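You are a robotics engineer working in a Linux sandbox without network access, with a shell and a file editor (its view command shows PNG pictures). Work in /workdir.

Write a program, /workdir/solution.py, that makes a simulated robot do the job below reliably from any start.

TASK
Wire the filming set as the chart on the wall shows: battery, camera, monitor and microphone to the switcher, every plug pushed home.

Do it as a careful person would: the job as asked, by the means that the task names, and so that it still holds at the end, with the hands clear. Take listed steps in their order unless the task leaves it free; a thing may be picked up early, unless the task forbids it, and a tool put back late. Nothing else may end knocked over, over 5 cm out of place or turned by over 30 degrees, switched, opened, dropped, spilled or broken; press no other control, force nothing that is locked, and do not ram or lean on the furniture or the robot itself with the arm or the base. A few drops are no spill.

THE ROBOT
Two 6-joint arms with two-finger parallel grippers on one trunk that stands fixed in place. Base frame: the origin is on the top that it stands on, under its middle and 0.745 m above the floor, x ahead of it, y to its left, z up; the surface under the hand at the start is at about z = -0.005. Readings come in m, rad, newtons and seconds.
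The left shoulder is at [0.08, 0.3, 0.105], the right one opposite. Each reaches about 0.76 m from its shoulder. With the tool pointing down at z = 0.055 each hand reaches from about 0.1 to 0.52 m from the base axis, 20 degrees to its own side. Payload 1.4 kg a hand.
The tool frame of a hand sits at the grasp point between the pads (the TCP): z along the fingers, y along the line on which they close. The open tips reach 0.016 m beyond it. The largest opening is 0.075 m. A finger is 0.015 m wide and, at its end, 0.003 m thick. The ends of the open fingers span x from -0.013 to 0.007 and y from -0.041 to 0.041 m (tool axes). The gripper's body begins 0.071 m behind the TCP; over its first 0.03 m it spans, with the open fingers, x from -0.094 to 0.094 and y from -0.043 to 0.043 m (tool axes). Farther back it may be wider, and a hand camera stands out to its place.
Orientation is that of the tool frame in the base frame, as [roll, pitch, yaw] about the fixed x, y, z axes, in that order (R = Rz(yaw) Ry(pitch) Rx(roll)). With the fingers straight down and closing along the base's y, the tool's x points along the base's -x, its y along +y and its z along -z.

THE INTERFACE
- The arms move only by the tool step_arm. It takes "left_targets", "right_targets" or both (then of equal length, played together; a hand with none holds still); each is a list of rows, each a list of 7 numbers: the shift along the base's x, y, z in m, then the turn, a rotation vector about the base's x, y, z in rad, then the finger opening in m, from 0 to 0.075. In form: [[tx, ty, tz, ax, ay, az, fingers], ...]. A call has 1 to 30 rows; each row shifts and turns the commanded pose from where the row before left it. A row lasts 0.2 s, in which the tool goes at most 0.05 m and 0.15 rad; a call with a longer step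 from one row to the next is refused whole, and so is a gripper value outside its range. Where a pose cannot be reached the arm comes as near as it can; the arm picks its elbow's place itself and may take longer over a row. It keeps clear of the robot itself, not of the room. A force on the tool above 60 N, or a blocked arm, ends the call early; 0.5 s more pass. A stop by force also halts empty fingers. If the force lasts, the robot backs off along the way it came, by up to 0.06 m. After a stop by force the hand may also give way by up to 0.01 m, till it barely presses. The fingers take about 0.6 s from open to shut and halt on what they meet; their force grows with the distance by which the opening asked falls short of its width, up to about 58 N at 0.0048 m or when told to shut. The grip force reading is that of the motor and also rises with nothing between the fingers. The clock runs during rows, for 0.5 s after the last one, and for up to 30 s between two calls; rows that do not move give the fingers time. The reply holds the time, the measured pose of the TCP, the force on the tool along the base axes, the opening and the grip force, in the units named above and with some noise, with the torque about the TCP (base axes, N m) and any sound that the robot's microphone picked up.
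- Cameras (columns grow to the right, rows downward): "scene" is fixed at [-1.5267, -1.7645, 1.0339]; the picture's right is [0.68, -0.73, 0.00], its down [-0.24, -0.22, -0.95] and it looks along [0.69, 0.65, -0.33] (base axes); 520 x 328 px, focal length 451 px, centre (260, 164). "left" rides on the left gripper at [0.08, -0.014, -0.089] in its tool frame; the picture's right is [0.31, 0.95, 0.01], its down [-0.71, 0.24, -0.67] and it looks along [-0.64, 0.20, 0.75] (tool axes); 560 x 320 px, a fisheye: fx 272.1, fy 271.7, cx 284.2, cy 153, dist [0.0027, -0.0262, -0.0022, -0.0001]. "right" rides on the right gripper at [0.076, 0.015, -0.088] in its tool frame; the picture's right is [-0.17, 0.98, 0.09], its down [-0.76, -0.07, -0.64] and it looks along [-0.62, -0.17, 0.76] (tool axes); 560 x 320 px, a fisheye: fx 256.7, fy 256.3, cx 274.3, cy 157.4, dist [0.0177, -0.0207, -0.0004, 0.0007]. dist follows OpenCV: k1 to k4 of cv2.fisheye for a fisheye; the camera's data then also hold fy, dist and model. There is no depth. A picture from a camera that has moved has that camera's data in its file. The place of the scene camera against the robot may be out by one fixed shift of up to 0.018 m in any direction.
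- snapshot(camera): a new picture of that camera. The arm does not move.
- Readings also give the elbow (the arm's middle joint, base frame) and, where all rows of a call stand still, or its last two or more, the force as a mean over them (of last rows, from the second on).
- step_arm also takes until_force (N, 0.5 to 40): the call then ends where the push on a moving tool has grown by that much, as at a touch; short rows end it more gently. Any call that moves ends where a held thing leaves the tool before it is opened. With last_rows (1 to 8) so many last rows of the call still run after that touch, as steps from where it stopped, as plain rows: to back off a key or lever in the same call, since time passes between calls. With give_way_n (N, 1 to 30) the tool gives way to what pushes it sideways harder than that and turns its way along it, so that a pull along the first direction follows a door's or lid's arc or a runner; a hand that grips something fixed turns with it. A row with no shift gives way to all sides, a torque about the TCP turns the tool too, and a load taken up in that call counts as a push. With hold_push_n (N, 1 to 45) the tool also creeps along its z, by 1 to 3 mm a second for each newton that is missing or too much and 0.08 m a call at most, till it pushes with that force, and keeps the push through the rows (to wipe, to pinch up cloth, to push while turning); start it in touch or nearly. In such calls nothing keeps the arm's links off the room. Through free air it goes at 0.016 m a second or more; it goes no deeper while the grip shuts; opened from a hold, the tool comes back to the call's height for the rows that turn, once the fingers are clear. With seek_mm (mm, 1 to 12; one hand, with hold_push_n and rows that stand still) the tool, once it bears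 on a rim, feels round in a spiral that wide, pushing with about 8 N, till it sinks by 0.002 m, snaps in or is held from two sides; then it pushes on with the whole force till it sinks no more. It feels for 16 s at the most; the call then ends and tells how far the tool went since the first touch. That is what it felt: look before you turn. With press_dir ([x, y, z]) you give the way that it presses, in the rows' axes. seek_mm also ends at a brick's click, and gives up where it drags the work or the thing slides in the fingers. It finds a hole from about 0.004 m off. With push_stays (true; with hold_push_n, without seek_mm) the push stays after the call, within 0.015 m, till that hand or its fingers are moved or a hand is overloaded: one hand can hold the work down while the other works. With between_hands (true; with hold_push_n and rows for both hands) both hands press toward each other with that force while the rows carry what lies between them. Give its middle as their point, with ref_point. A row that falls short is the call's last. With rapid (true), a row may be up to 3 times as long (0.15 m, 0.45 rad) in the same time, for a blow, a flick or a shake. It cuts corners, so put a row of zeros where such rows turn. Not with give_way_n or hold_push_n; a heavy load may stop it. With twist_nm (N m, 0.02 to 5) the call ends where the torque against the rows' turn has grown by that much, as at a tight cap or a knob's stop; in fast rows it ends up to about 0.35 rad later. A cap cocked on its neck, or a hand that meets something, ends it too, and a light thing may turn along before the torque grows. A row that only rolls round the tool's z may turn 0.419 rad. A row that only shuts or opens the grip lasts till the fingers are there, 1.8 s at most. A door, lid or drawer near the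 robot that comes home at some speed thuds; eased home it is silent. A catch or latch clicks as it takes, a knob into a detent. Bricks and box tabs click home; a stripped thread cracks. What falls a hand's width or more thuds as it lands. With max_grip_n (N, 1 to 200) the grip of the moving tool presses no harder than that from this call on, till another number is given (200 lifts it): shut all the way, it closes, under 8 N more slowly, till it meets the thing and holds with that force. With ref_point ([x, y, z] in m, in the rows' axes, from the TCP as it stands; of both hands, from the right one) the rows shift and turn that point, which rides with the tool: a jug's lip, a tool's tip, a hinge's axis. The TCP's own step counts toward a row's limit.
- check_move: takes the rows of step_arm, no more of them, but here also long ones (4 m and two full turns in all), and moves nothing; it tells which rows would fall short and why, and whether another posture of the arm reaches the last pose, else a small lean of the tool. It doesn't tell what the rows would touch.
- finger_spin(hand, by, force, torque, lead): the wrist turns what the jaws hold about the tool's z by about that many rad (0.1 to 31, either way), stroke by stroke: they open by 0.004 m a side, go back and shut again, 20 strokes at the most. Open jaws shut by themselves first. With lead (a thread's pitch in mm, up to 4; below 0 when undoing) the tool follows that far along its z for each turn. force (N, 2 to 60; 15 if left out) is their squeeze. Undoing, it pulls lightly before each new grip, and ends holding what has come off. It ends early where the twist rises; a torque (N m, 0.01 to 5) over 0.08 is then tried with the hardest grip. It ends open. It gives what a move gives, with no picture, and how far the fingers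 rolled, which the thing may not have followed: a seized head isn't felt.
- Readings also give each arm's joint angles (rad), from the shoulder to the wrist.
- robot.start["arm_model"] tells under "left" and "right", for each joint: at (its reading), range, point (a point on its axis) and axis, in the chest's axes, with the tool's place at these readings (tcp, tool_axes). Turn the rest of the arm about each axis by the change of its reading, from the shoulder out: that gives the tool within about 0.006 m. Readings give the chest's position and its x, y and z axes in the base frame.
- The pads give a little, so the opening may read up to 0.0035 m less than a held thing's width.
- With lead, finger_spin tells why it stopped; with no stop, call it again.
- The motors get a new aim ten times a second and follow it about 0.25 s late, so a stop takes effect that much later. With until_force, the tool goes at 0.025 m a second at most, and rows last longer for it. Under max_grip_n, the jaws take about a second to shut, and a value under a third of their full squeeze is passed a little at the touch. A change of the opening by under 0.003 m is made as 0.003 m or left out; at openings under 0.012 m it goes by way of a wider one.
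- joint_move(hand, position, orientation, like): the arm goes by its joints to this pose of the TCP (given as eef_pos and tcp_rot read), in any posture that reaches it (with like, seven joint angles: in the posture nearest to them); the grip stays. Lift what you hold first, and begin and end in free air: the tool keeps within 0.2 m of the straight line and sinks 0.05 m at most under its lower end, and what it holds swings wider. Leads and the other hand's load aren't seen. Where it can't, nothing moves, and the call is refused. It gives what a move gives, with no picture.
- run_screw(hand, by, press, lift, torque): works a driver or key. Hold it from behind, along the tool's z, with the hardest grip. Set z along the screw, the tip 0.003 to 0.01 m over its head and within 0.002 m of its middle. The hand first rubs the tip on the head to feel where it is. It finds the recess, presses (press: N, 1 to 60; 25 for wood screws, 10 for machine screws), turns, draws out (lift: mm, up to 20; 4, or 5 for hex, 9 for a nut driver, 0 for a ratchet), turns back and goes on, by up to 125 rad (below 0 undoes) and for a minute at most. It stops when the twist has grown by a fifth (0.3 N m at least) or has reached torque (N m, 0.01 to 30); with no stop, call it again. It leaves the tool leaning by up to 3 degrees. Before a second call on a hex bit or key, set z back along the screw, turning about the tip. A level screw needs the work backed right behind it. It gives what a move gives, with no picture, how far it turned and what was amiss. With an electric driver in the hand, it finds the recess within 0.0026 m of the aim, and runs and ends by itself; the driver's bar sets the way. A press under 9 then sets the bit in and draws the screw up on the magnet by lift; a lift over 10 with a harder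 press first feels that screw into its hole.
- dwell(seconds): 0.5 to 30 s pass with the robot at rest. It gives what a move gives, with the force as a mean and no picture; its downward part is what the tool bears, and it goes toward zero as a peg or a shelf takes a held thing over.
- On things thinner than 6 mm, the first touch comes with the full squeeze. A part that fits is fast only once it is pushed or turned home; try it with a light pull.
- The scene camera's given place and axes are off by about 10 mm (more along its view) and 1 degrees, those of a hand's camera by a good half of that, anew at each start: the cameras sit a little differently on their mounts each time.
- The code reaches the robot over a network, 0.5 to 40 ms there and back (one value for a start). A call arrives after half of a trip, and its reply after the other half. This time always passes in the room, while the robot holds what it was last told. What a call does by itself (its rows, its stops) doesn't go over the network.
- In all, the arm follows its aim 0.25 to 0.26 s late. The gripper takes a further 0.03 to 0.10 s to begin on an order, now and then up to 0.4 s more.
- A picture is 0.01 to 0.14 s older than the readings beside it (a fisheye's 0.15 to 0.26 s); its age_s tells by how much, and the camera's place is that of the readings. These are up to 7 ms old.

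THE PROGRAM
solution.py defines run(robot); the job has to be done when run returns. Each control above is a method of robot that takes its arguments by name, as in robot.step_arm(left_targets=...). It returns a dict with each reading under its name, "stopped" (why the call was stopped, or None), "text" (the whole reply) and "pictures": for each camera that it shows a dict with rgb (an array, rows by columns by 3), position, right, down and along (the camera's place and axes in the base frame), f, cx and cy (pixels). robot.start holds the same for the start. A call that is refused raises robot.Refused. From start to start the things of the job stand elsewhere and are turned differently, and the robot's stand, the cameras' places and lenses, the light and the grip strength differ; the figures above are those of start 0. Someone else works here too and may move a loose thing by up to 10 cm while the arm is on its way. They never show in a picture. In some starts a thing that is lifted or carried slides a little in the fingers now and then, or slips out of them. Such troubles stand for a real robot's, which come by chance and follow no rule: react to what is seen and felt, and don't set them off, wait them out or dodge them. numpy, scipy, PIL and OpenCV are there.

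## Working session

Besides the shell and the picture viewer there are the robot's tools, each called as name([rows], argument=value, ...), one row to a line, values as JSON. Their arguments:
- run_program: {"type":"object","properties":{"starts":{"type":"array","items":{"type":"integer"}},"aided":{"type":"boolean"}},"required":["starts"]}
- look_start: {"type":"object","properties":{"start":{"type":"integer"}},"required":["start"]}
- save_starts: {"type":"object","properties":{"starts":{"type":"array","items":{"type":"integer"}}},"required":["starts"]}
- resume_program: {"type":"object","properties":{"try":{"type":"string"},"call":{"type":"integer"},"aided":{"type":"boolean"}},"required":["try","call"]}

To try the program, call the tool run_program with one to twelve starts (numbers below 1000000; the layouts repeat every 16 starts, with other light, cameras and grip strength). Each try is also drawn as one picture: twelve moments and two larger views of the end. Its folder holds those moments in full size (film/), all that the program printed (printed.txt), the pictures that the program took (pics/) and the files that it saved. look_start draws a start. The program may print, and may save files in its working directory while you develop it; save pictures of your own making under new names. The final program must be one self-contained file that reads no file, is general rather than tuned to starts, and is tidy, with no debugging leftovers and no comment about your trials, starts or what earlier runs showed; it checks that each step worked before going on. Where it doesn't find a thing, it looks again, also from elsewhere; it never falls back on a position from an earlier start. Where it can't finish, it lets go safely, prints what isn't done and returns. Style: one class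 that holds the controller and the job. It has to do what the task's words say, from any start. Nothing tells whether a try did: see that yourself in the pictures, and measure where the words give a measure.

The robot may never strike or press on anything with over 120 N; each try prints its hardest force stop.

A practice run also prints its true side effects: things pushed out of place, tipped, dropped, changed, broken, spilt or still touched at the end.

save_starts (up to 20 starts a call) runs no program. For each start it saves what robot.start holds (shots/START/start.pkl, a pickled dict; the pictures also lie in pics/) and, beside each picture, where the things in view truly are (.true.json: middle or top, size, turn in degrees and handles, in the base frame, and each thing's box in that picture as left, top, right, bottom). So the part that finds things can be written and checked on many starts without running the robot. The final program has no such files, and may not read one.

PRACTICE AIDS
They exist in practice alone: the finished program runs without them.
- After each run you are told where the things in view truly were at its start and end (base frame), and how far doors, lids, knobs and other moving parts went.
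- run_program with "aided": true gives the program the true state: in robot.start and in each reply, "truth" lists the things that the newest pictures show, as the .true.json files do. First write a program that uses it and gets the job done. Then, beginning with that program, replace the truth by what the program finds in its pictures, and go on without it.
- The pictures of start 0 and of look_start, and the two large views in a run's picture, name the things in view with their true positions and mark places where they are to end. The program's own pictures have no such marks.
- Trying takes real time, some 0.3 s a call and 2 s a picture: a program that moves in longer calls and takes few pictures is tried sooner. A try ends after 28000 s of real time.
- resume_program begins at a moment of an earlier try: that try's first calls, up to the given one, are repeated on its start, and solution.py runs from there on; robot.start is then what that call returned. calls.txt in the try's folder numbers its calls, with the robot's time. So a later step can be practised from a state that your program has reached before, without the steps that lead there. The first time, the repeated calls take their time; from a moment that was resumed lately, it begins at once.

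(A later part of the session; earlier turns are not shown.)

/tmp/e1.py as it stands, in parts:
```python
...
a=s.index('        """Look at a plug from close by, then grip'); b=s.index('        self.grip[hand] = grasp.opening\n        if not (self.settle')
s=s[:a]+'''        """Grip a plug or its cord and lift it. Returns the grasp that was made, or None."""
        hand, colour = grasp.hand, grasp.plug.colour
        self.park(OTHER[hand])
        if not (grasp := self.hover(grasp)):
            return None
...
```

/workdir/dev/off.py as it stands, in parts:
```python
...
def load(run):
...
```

View /workdir/runs/047_start202/film.png

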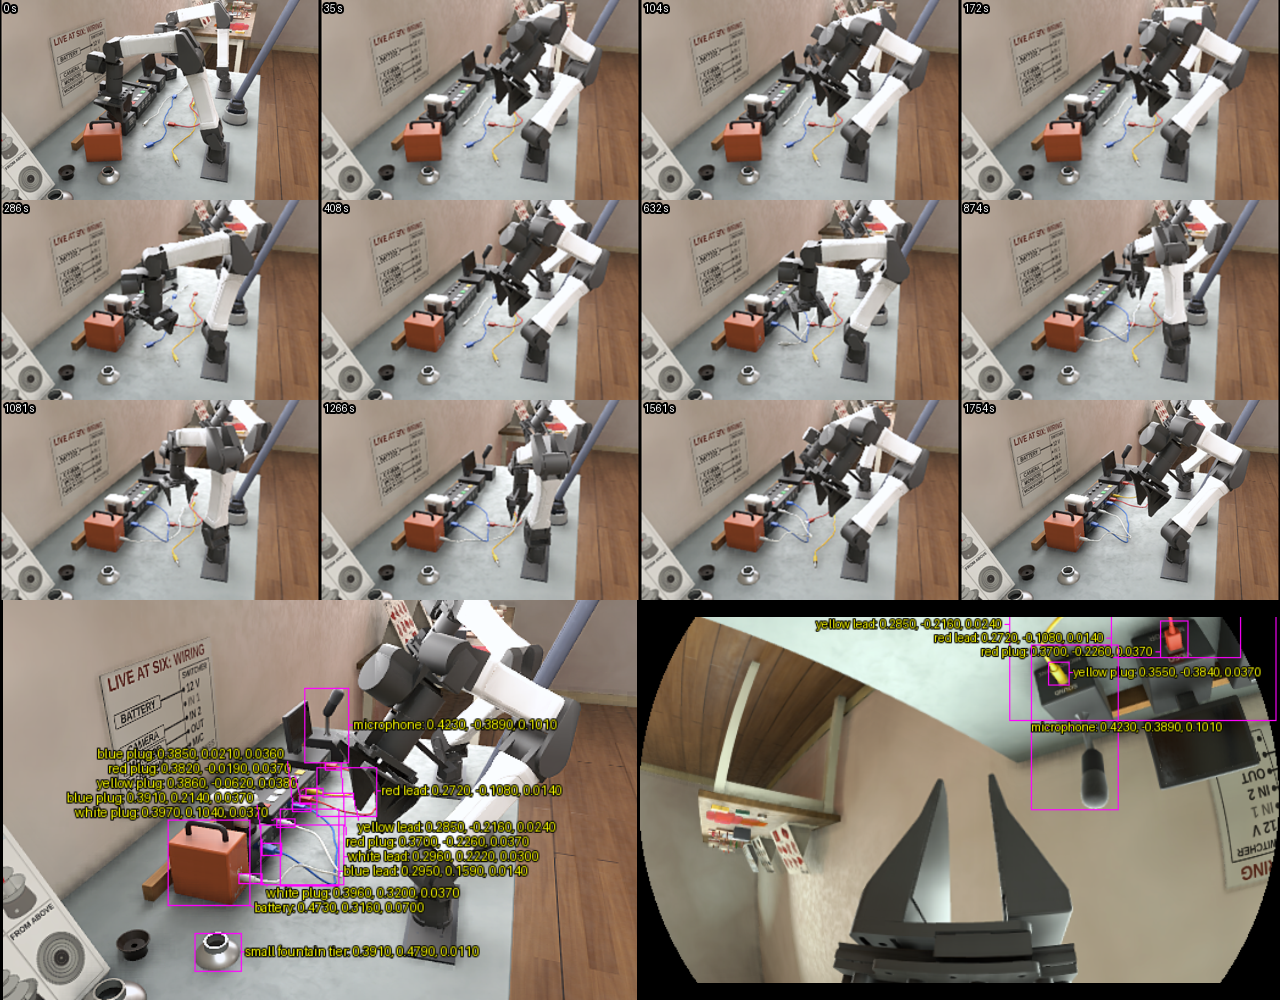

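run_program(starts=[208,209,210,211,212,213,214,215], aided=false)

```text
start 208: the program ran to its end; ended at 1317 s after 728 calls; force stops 0; side effects: none; picture: runs/048_start208/film.png
truly, at the start (base frame, m): yellow plug middle [0.241, 0.282, 0.002], turned -22.0 degrees; yellow plug middle [0.137, -0.167, 0.002], turned 177.0 degrees; red lead middle [0.306, 0.125, -0.002]; red plug middle [0.378, 0.334, 0.001], turned -31.0 degrees; red plug middle [0.228, -0.082, 0.001], turned 159.0 degrees; white lead middle [0.269, -0.071, -0.001]; white plug middle [0.306, 0.147, 0.002], turned -11.0 degrees; white plug middle [0.211, -0.284, 0.002], turned 158.0 degrees; blue lead middle [0.357, 0.004, -0.002]; blue plug middle [0.435, 0.209, 0.001], turned -17.0 degrees; blue plug middle [0.323, -0.213, 0.001], turned -179.0 degrees; battery middle [0.521, 0.34, 0.072], turned -63.0 degrees; monitor middle [0.437, -0.236, 0.095], turned -101.0 degrees; microphone middle [0.372, -0.368, 0.104], turned -115.0 degrees; camera middle [0.519, 0.186, 0.071], turned -96.0 degrees; small fountain tier middle [0.453, 0.43, 0.01], turned -101.0 degrees
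truly, at the end (base frame, m): yellow lead middle [0.29, -0.199, 0.023]; yellow plug middle [0.413, -0.067, 0.038], turned -101.0 degrees; yellow plug middle [0.352, -0.372, 0.038], turned -102.0 degrees; red lead middle [0.329, 0.135, 0.014]; red plug middle [0.453, 0.204, 0.037], turned -103.0 degrees; red plug middle [0.419, 0.019, 0.037], turned -100.0 degrees; white lead middle [0.35, 0.228, 0.021]; white plug middle [0.476, 0.311, 0.037], turned 80.0 degrees; white plug middle [0.436, 0.104, 0.037], turned 79.0 degrees; blue lead middle [0.29, -0.098, 0.013]; blue plug middle [0.411, -0.023, 0.037], turned -101.0 degrees; blue plug middle [0.372, -0.223, 0.037], turned -103.0 degrees; microphone middle [0.421, -0.386, 0.104], turned -101.0 degrees; monitor middle [0.451, -0.239, 0.095], turned -101.0 degrees; small fountain tier middle [0.453, 0.43, 0.01], turned -101.0 degrees; large fountain tier middle [0.367, 0.617, 0.013], turned -118.0 degrees

start 209: the program ran to its end; ended at 881 s after 520 calls; force stops 0; side effects: none; picture: runs/048_start209/film.png
truly, at the start (base frame, m): yellow lead middle [0.18, -0.128, 0.0]; yellow plug middle [0.184, -0.36, 0.003], turned 176.0 degrees; red lead middle [0.315, -0.188, 0.001]; red plug middle [0.352, 0.023, 0.003], turned -18.0 degrees; red plug middle [0.297, -0.392, 0.003], turned 168.0 degrees; white lead middle [0.231, -0.223, 0.0]; white plug middle [0.231, -0.004, 0.003], turned -10.0 degrees; white plug middle [0.208, -0.439, 0.003], turned 160.0 degrees; blue lead middle [0.309, -0.051, 0.0]; blue plug middle [0.297, 0.169, 0.003], turned 9.0 degrees; blue plug middle [0.343, -0.268, 0.004], turned -164.0 degrees; battery middle [0.421, 0.296, 0.072], turned -85.0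 degrees; monitor middle [0.436, -0.314, 0.095], turned -93.0 degrees; fountain crown middle [0.385, 0.392, 0.011], turned -83.0 degrees; camera middle [0.45, 0.133, 0.071], turned -69.0 degrees; small fountain tier middle [0.277, 0.394, 0.012], turned -71.0 degrees
truly, at the end (base frame, m): yellow lead middle [0.273, -0.286, 0.018]; yellow plug middle [0.38, -0.151, 0.039], turned -94.0 degrees; yellow plug middle [0.364, -0.438, 0.038], turned -94.0 degrees; red lead middle [0.27, -0.204, 0.015]; red plug middle [0.372, -0.109, 0.038], turned -93.0 degrees; red plug middle [0.362, -0.31, 0.038], turned -94.0 degrees; white lead middle [0.287, 0.148, 0.018]; white plug middle [0.393, 0.265, 0.038], turned -93.0 degrees; white plug middle [0.379, 0.016, 0.038], turned -93.0 degrees; blue lead middle [0.271, 0.027, 0.015]; blue plug middle [0.384, 0.111, 0.038], turned -93.0 degrees; blue plug middle [0.374, -0.069, 0.038], turned -90.0 degrees; small fountain tier middle [0.277, 0.394, 0.012], turned -71.0 degrees; large fountain tier middle [0.278, 0.526, 0.015], turned -87.0 degrees; fountain crown middle [0.385, 0.392, 0.011], turned -83.0 degrees; microphone middle [0.433, -0.442, 0.103], turned -93.0 degrees

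start 210: the program ran to its end; ended at 1394 s after 715 calls; force stops 0; side effects: none; picture: runs/048_start210/film.png
truly, at the start (base frame, m): yellow plug middle [0.162, -0.336, 0.005], turned 178.0 degrees; red lead middle [0.192, 0.092, 0.001]; red plug middle [0.23, -0.119, 0.004], turned -152.0 degrees; white lead middle [0.353, 0.065, 0.002]; white plug middle [0.244, 0.248, 0.005], turned 52.0 degrees; white plug middle [0.391, -0.149, 0.005], turned -178.0 degrees; blue lead middle [0.328, 0.07, 0.001]; blue plug middle [0.298, 0.284, 0.004], turned 23.0 degrees; blue plug middle [0.296, -0.144, 0.004], turned 172.0 degrees; battery middle [0.438, 0.36, 0.071], turned -106.0 degrees; monitor middle [0.475, -0.222, 0.094], turned -90.0 degrees; camera middle [0.454, 0.21, 0.07], turned -83.0 degrees; microphone middle [0.422, -0.374, 0.102], turned -97.0 degrees; small fountain tier middle [0.318, 0.437, 0.013], turned -57.0 degrees; switcher middle [0.466, 0.005, 0.037], turned -88.0 degrees; fountain crown middle [0.485, 0.533, 0.012], turned -52.0 degrees
truly, at the end (base frame, m): yellow lead middle [0.325, -0.215, 0.03]; yellow plug middle [0.414, -0.054, 0.039], turned 90.0 degrees; yellow plug middle [0.415, -0.372, 0.039], turned 90.0 degrees; red lead middle [0.295, 0.106, 0.019]; red plug middle [0.402, 0.216, 0.039], turned -87.0 degrees; red plug middle [0.404, 0.027, 0.038], turned -89.0 degrees; white lead middle [0.298, 0.216, 0.016]; white plug middle [0.402, 0.32, 0.038], turned -90.0 degrees; white plug middle [0.404, 0.109, 0.038], turned -89.0 degrees; blue lead middle [0.301, -0.105, 0.016]; blue plug middle [0.404, -0.013, 0.038], turned -90.0 degrees; blue plug middle [0.404, -0.222, 0.039], turned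 -90.0 degrees; small fountain tier middle [0.318, 0.437, 0.013], turned -57.0 degrees; battery middle [0.479, 0.32, 0.071], turned -90.0 degrees; large fountain tier middle [0.258, 0.67, 0.016], turned -128.0 degrees; microphone middle [0.482, -0.372, 0.102], turned -90.0 degrees

start 211: the program ran to its end; ended at 1028 s after 578 calls; force stops 0; side effects: none; picture: runs/048_start211/film.png
truly, at the start (base frame, m): yellow lead middle [0.241, 0.065, -0.006]; yellow plug middle [0.198, 0.281, -0.002], turned 44.0 degrees; yellow plug middle [0.233, -0.165, -0.002], turned -178.0 degrees; red lead middle [0.258, 0.171, -0.006]; red plug middle [0.254, 0.392, -0.002], turned 1.0 degrees; red plug middle [0.262, -0.05, -0.002], turned -179.0 degrees; white lead middle [0.334, -0.065, -0.006]; white plug middle [0.31, 0.148, -0.002], turned 27.0 degrees; white plug middle [0.313, -0.282, -0.002], turned -176.0 degrees; blue lead middle [0.377, 0.032, -0.006]; blue plug middle [0.359, 0.251, -0.002], turned 3.0 degrees; blue plug middle [0.396, -0.188, -0.002], turned -173.0 degrees; camera middle [0.471, 0.242, 0.065], turned -87.0 degrees; monitor middle [0.498, -0.175, 0.089], turned -86.0 degrees; microphone middle [0.464, -0.351, 0.097], turned -82.0 degrees; battery middle [0.4, 0.395, 0.066], turned -103.0 degrees
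truly, at the end (base frame, m): yellow lead middle [0.341, -0.175, 0.018]; yellow plug middle [0.424, -0.016, 0.033], turned -86.0 degrees; yellow plug middle [0.445, -0.325, 0.033], turned -86.0 degrees; red lead middle [0.3, 0.161, 0.009]; red plug middle [0.394, 0.239, 0.032], turned -91.0 degrees; red plug middle [0.408, 0.064, 0.032], turned -83.0 degrees; white lead middle [0.291, 0.237, 0.014]; white plug middle [0.387, 0.345, 0.033], turned -86.0 degrees; white plug middle [0.403, 0.148, 0.033], turned -86.0 degrees; blue lead middle [0.313, -0.083, 0.009]; blue plug middle [0.411, 0.025, 0.032], turned -86.0 degrees; blue plug middle [0.425, -0.18, 0.032], turned -86.0 degrees; small fountain tier middle [0.3, 0.583, 0.006], turned -39.0 degrees; battery middle [0.466, 0.35, 0.066], turned -86.0 degrees; fountain crown middle [0.422, 0.511, 0.005], turned -96.0 degrees; camera middle [0.473, 0.242, 0.065], turned -87.0 degrees

start 212: the program ran to its end; ended at 1149 s after 642 calls; force stops 0; side effects: none; picture: runs/048_start212/film.png
truly, at the start (base frame, m): yellow lead middle [0.133, 0.083, -0.002]; yellow plug middle [0.223, 0.285, 0.002], turned -23.0 degrees; yellow plug middle [0.16, -0.129, 0.002], turned -145.0 degrees; red lead middle [0.3, 0.08, -0.002]; red plug middle [0.346, 0.294, 0.001], turned 2.0 degrees; red plug middle [0.221, -0.127, 0.001], turned 153.0 degrees; white lead middle [0.255, -0.114, -0.001]; white plug middle [0.239, 0.092, 0.002], turned -29.0 degrees; white plug middle [0.252, -0.324, 0.002], turned 156.0 degrees; blue lead middle [0.317, 0.0, -0.002]; blue plug middle [0.416, 0.181, 0.001], turned -49.0 degrees; blue plug middle [0.32, -0.213, 0.001], turned -169.0 degrees; battery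 middle [0.47, 0.348, 0.069], turned -147.0 degrees; microphone middle [0.375, -0.394, 0.099], turned -95.0 degrees; monitor middle [0.44, -0.258, 0.092], turned -100.0 degrees; camera middle [0.506, 0.182, 0.068], turned -90.0 degrees
truly, at the end (base frame, m): yellow lead middle [0.295, -0.244, 0.027]; yellow plug middle [0.404, -0.092, 0.036], turned -99.0 degrees; yellow plug middle [0.344, -0.412, 0.036], turned -82.0 degrees; red lead middle [0.305, 0.101, 0.013]; red plug middle [0.415, 0.171, 0.035], turned -99.0 degrees; red plug middle [0.409, -0.009, 0.035], turned -99.0 degrees; white lead middle [0.331, 0.202, 0.019]; white plug middle [0.442, 0.312, 0.036], turned -99.0 degrees; white plug middle [0.424, 0.072, 0.036], turned -99.0 degrees; blue lead middle [0.279, -0.126, 0.012]; blue plug middle [0.403, -0.049, 0.035], turned -100.0 degrees; blue plug middle [0.363, -0.245, 0.035], turned -99.0 degrees; microphone middle [0.411, -0.403, 0.099], turned -83.0 degrees; small fountain tier middle [0.38, 0.447, 0.01], turned -59.0 degrees; monitor middle [0.439, -0.258, 0.092], turned -100.0 degrees; battery middle [0.518, 0.3, 0.069], turned -99.0 degrees

start 213: the program ran to its end; ended at 952 s after 552 calls; force stops 0; side effects: none; picture: runs/048_start213/film.png
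truly, at the start (base frame, m): yellow lead middle [0.214, 0.097, -0.007]; yellow plug middle [0.201, 0.325, -0.003], turned -3.0 degrees; yellow plug middle [0.267, -0.127, -0.003], turned -165.0 degrees; red lead middle [0.271, 0.199, -0.007]; red plug middle [0.241, 0.41, -0.004], turned -23.0 degrees; red plug middle [0.279, -0.02, -0.004], turned -175.0 degrees; white lead middle [0.325, 0.051, -0.007]; white plug middle [0.306, 0.269, -0.003], turned 2.0 degrees; white plug middle [0.338, -0.169, -0.003], turned 178.0 degrees; blue lead middle [0.34, 0.131, -0.006]; blue plug middle [0.313, 0.341, -0.004], turned -19.0 degrees; blue plug middle [0.404, -0.081, -0.004], turned -171.0 degrees; microphone middle [0.513, -0.226, 0.096], turned -111.0 degrees; switcher middle [0.497, 0.153, 0.03], turned -83.0 degrees; camera middle [0.449, 0.358, 0.064], turned -90.0 degrees; monitor middle [0.523, -0.07, 0.088], turned -83.0 degrees
truly, at the end (base frame, m): yellow lead middle [0.363, -0.078, 0.018]; yellow plug middle [0.438, 0.085, 0.032], turned -84.0 degrees; yellow plug middle [0.476, -0.223, 0.032], turned -84.0 degrees; red lead middle [0.312, 0.244, 0.01]; red plug middle [0.37, 0.359, 0.032], turned -91.0 degrees; red plug middle [0.419, 0.166, 0.032], turned -82.0 degrees; white lead middle [0.297, 0.355, 0.012]; white plug middle [0.384, 0.489, 0.032], turned -81.0 degrees; white plug middle [0.411, 0.25, 0.032], turned -83.0 degrees; blue lead middle [0.329, 0.012, 0.009]; blue plug middle [0.424, 0.126, 0.031], turned -85.0 degrees; blue plug middle [0.445, -0.079, 0.031], turned -83.0 degrees; camera middle [0.449, 0.358, 0.064], turned -90.0 degrees; battery middle [0.462, 0.499, 0.065], turned -83.0 degrees

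start 214: the program ran to its end; ended at 1157 s after 648 calls; force stops 0; side effects: none; picture: runs/048_start214/film.png
truly, at the start (base frame, m): yellow lead middle [0.181, 0.026, -0.005]; yellow plug middle [0.146, 0.251, -0.001], turned 24.0 degrees; yellow plug middle [0.152, -0.203, -0.001], turned 170.0 degrees; red lead middle [0.282, 0.113, -0.005]; red plug middle [0.232, 0.324, -0.002], turned 26.0 degrees; red plug middle [0.25, -0.097, -0.002], turned 167.0 degrees; white lead middle [0.385, -0.056, -0.005]; white plug middle [0.428, 0.157, -0.001], turned -17.0 degrees; white plug middle [0.339, -0.263, -0.001], turned 159.0 degrees; blue lead middle [0.373, 0.132, -0.003]; blue plug middle [0.346, 0.345, -0.002], turned -20.0 degrees; blue plug middle [0.373, -0.084, 0.001], turned 164.0 degrees; camera middle [0.502, 0.28, 0.068], turned -96.0 degrees; microphone middle [0.462, -0.332, 0.101], turned -93.0 degrees; battery middle [0.533, 0.409, 0.069], turned -74.0 degrees; monitor middle [0.472, -0.172, 0.093], turned -103.0 degrees
truly, at the end (base frame, m): yellow lead middle [0.334, -0.15, 0.024]; yellow plug middle [0.434, 0.01, 0.035], turned -97.0 degrees; yellow plug middle [0.395, -0.326, 0.035], turned -94.0 degrees; red lead middle [0.313, -0.025, 0.011]; red plug middle [0.428, 0.054, 0.034], turned -96.0 degrees; red plug middle [0.404, -0.155, 0.034], turned -99.0 degrees; white lead middle [0.377, 0.336, 0.024]; white plug middle [0.467, 0.403, 0.035], turned -95.0 degrees; white plug middle [0.443, 0.183, 0.035], turned -98.0 degrees; blue lead middle [0.336, 0.198, 0.011]; blue plug middle [0.455, 0.285, 0.035], turned -97.0 degrees; blue plug middle [0.433, 0.097, 0.034], turned -96.0 degrees; microphone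 middle [0.466, -0.331, 0.101], turned -94.0 degrees; camera middle [0.535, 0.276, 0.068], turned -96.0 degrees; battery middle [0.548, 0.394, 0.069], turned -96.0 degrees; monitor middle [0.485, -0.165, 0.093], turned -96.0 degrees

start 215: the program ran to its end; ended at 958 s after 535 calls; force stops 0; side effects: none; picture: runs/048_start215/film.png
truly, at the start (base frame, m): yellow lead middle [0.201, -0.016, 0.0]; yellow plug middle [0.144, -0.232, 0.004], turned 175.0 degrees; red lead middle [0.347, -0.013, 0.001]; red plug middle [0.291, 0.147, 0.004], turned -19.0 degrees; red plug middle [0.408, -0.199, 0.004], turned 163.0 degrees; white lead middle [0.282, -0.136, 0.001]; white plug middle [0.308, 0.079, 0.005], turned -16.0 degrees; white plug middle [0.294, -0.357, 0.004], turned -178.0 degrees; blue lead middle [0.329, -0.02, 0.002]; blue plug middle [0.335, 0.181, 0.004], turned 24.0 degrees; blue plug middle [0.33, -0.236, 0.004], turned -173.0 degrees; battery middle [0.41, 0.288, 0.071], turned -85.0 degrees; monitor middle [0.507, -0.263, 0.094], turned -87.0 degrees; camera middle [0.471, 0.163, 0.07], turned -93.0 degrees; small fountain tier middle [0.345, 0.403, 0.013], turned -98.0 degrees; microphone middle [0.463, -0.446, 0.102], turned -44.0 degrees
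truly, at the end (base frame, m): yellow lead middle [0.352, -0.269, 0.028]; yellow plug middle [0.436, -0.108, 0.039], turned 93.0 degrees; yellow plug middle [0.453, -0.414, 0.039], turned 93.0 degrees; red lead middle [0.313, 0.068, 0.015]; red plug middle [0.395, 0.167, 0.038], turned -93.0 degrees; red plug middle [0.422, -0.028, 0.039], turned -86.0 degrees; white lead middle [0.308, 0.169, 0.02]; white plug middle [0.405, 0.287, 0.039], turned -87.0 degrees; white plug middle [0.418, 0.055, 0.038], turned -87.0 degrees; blue lead middle [0.341, -0.143, 0.02]; blue plug middle [0.424, -0.068, 0.038], turned -87.0 degrees; blue plug middle [0.435, -0.267, 0.038], turned -87.0 degrees; small fountain tier middle [0.345, 0.403, 0.013], turned -98.0 degrees; large fountain tier middle [0.238, 0.599, 0.016], turned -34.0 degrees; battery middle [0.481, 0.291, 0.071], turned -87.0 degrees; fountain crown middle [0.467, 0.446, 0.011], turned -91.0 degrees
```

```bash
cd /workdir; cat runs/048*/printed.txt | wc -c; cmp solution.py runs/048_start215/solution.py && cmp solution.py runs/047_start200/solution.py && echo same; ls runs/047_start206/film | tail -4; cat > dev/t77.py <<'E'
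import glob,json,cv2,numpy as np
def proj(j,p):
    d=np.array(p)-j['position']; v=np.array([d@j['right'],d@j['down'],d@j['along']]); th=np.arctan2(np.hypot(*v[:2]),v[2])
    return np.array([j['cx'],j['cy']])+j['f']*th*v[:2]/np.hypot(*v[:2]),np.linalg.norm(d)
T={'047_start206':[(.315,.388,.04),(.4,.05,.04)],'047_start207':[(.42,.03,.035)],'048_start208':[(.42,.0,.037)],'048_start209':[(.37,-.09,.038)],'048_start210':[(.4,.01,.038)],
'048_start211':[(.41,.045,.032)],'048_start212':[(.41,-.03,.035),(.344,-.412,.036)],'048_start213':[(.42,.145,.032)],'048_start214':[(.43,.075,.034)],'048_start215':[(.42,-.05,.038)]}
ims=[]
for run,ps in T.items():
    for p in ps:
        for f in sorted(glob.glob(f'/workdir/runs/{run}/pics/*t.json'),key=lambda f:-int(f.split('/')[-1].split('_')[0])):
            j=json.load(open(f)); j=j.get('camera',j) if isinstance(j.get('camera'),dict) else j; (x,y),r=proj(j,p)
            if 50<x<510 and 25<y<250 and r<.36 and not(190<x<420 and y>135):
                im=cv2.imread(f[:-4]+'png')[::-1,::-1].copy(); cv2.putText(im,run[-3:]+' '+f.split('/')[-1][:-5],(5,20),0,.6,(0,255,0),2); ims.append(im); break
ims+=[ims[0]*0]*(-len(ims)%3)
cv2.imwrite('/workdir/view/a.png',np.vstack([np.hstack(ims[i:i+3]) for i in range(0,len(ims),3)]))
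E
python dev/t77.py
```

```text
0
same
08_414s.png
09_580s.png
10_720s.png
11_878s.png
```

View /workdir/view/a.png

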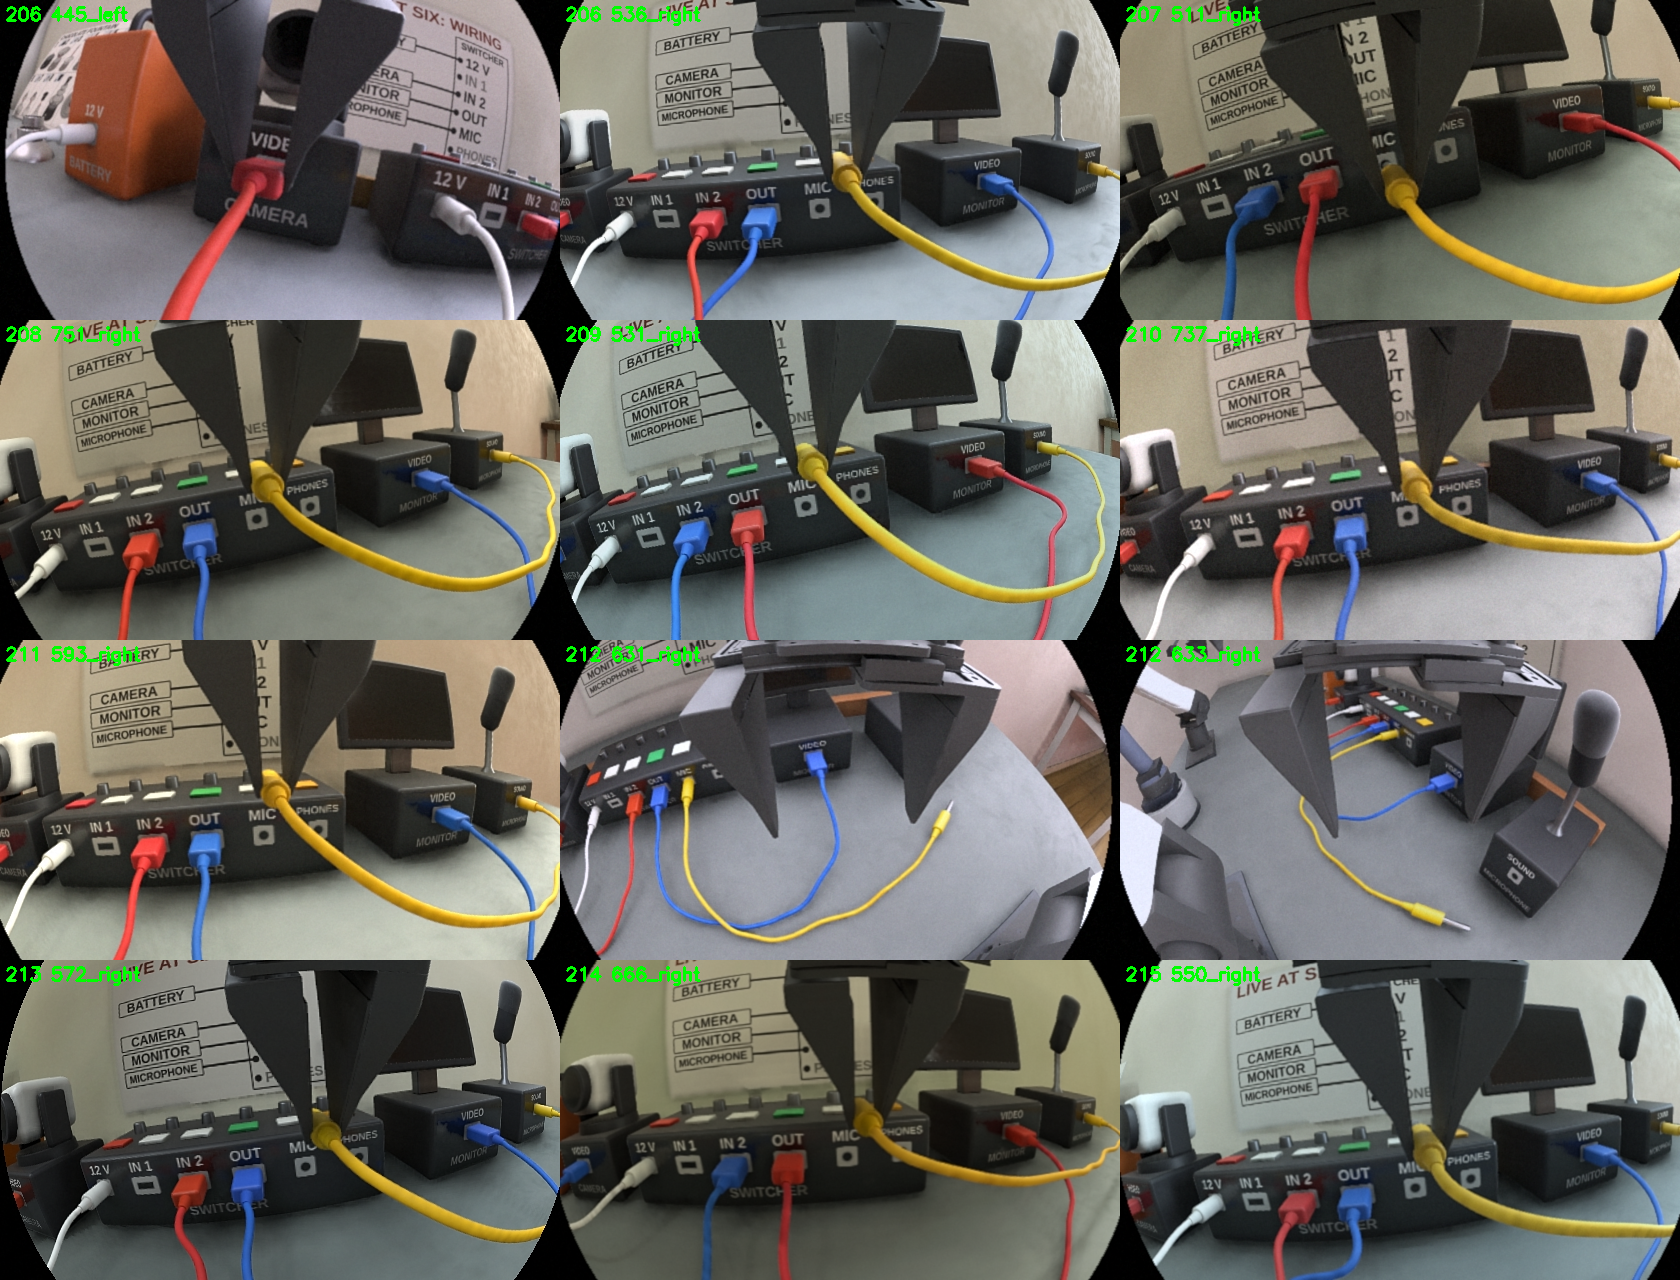

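View /workdir/runs/047_start206/film.png

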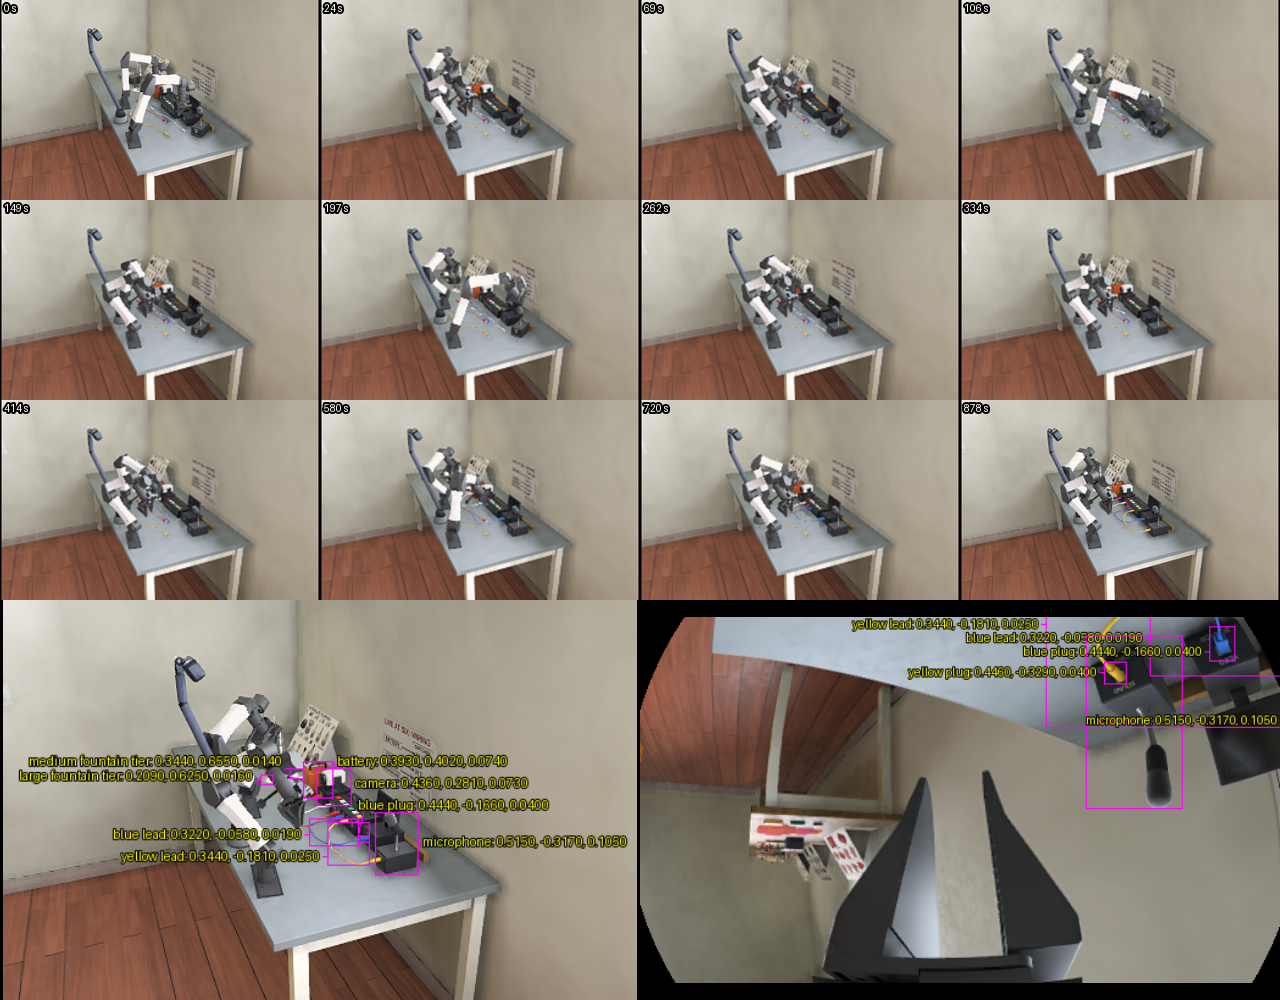

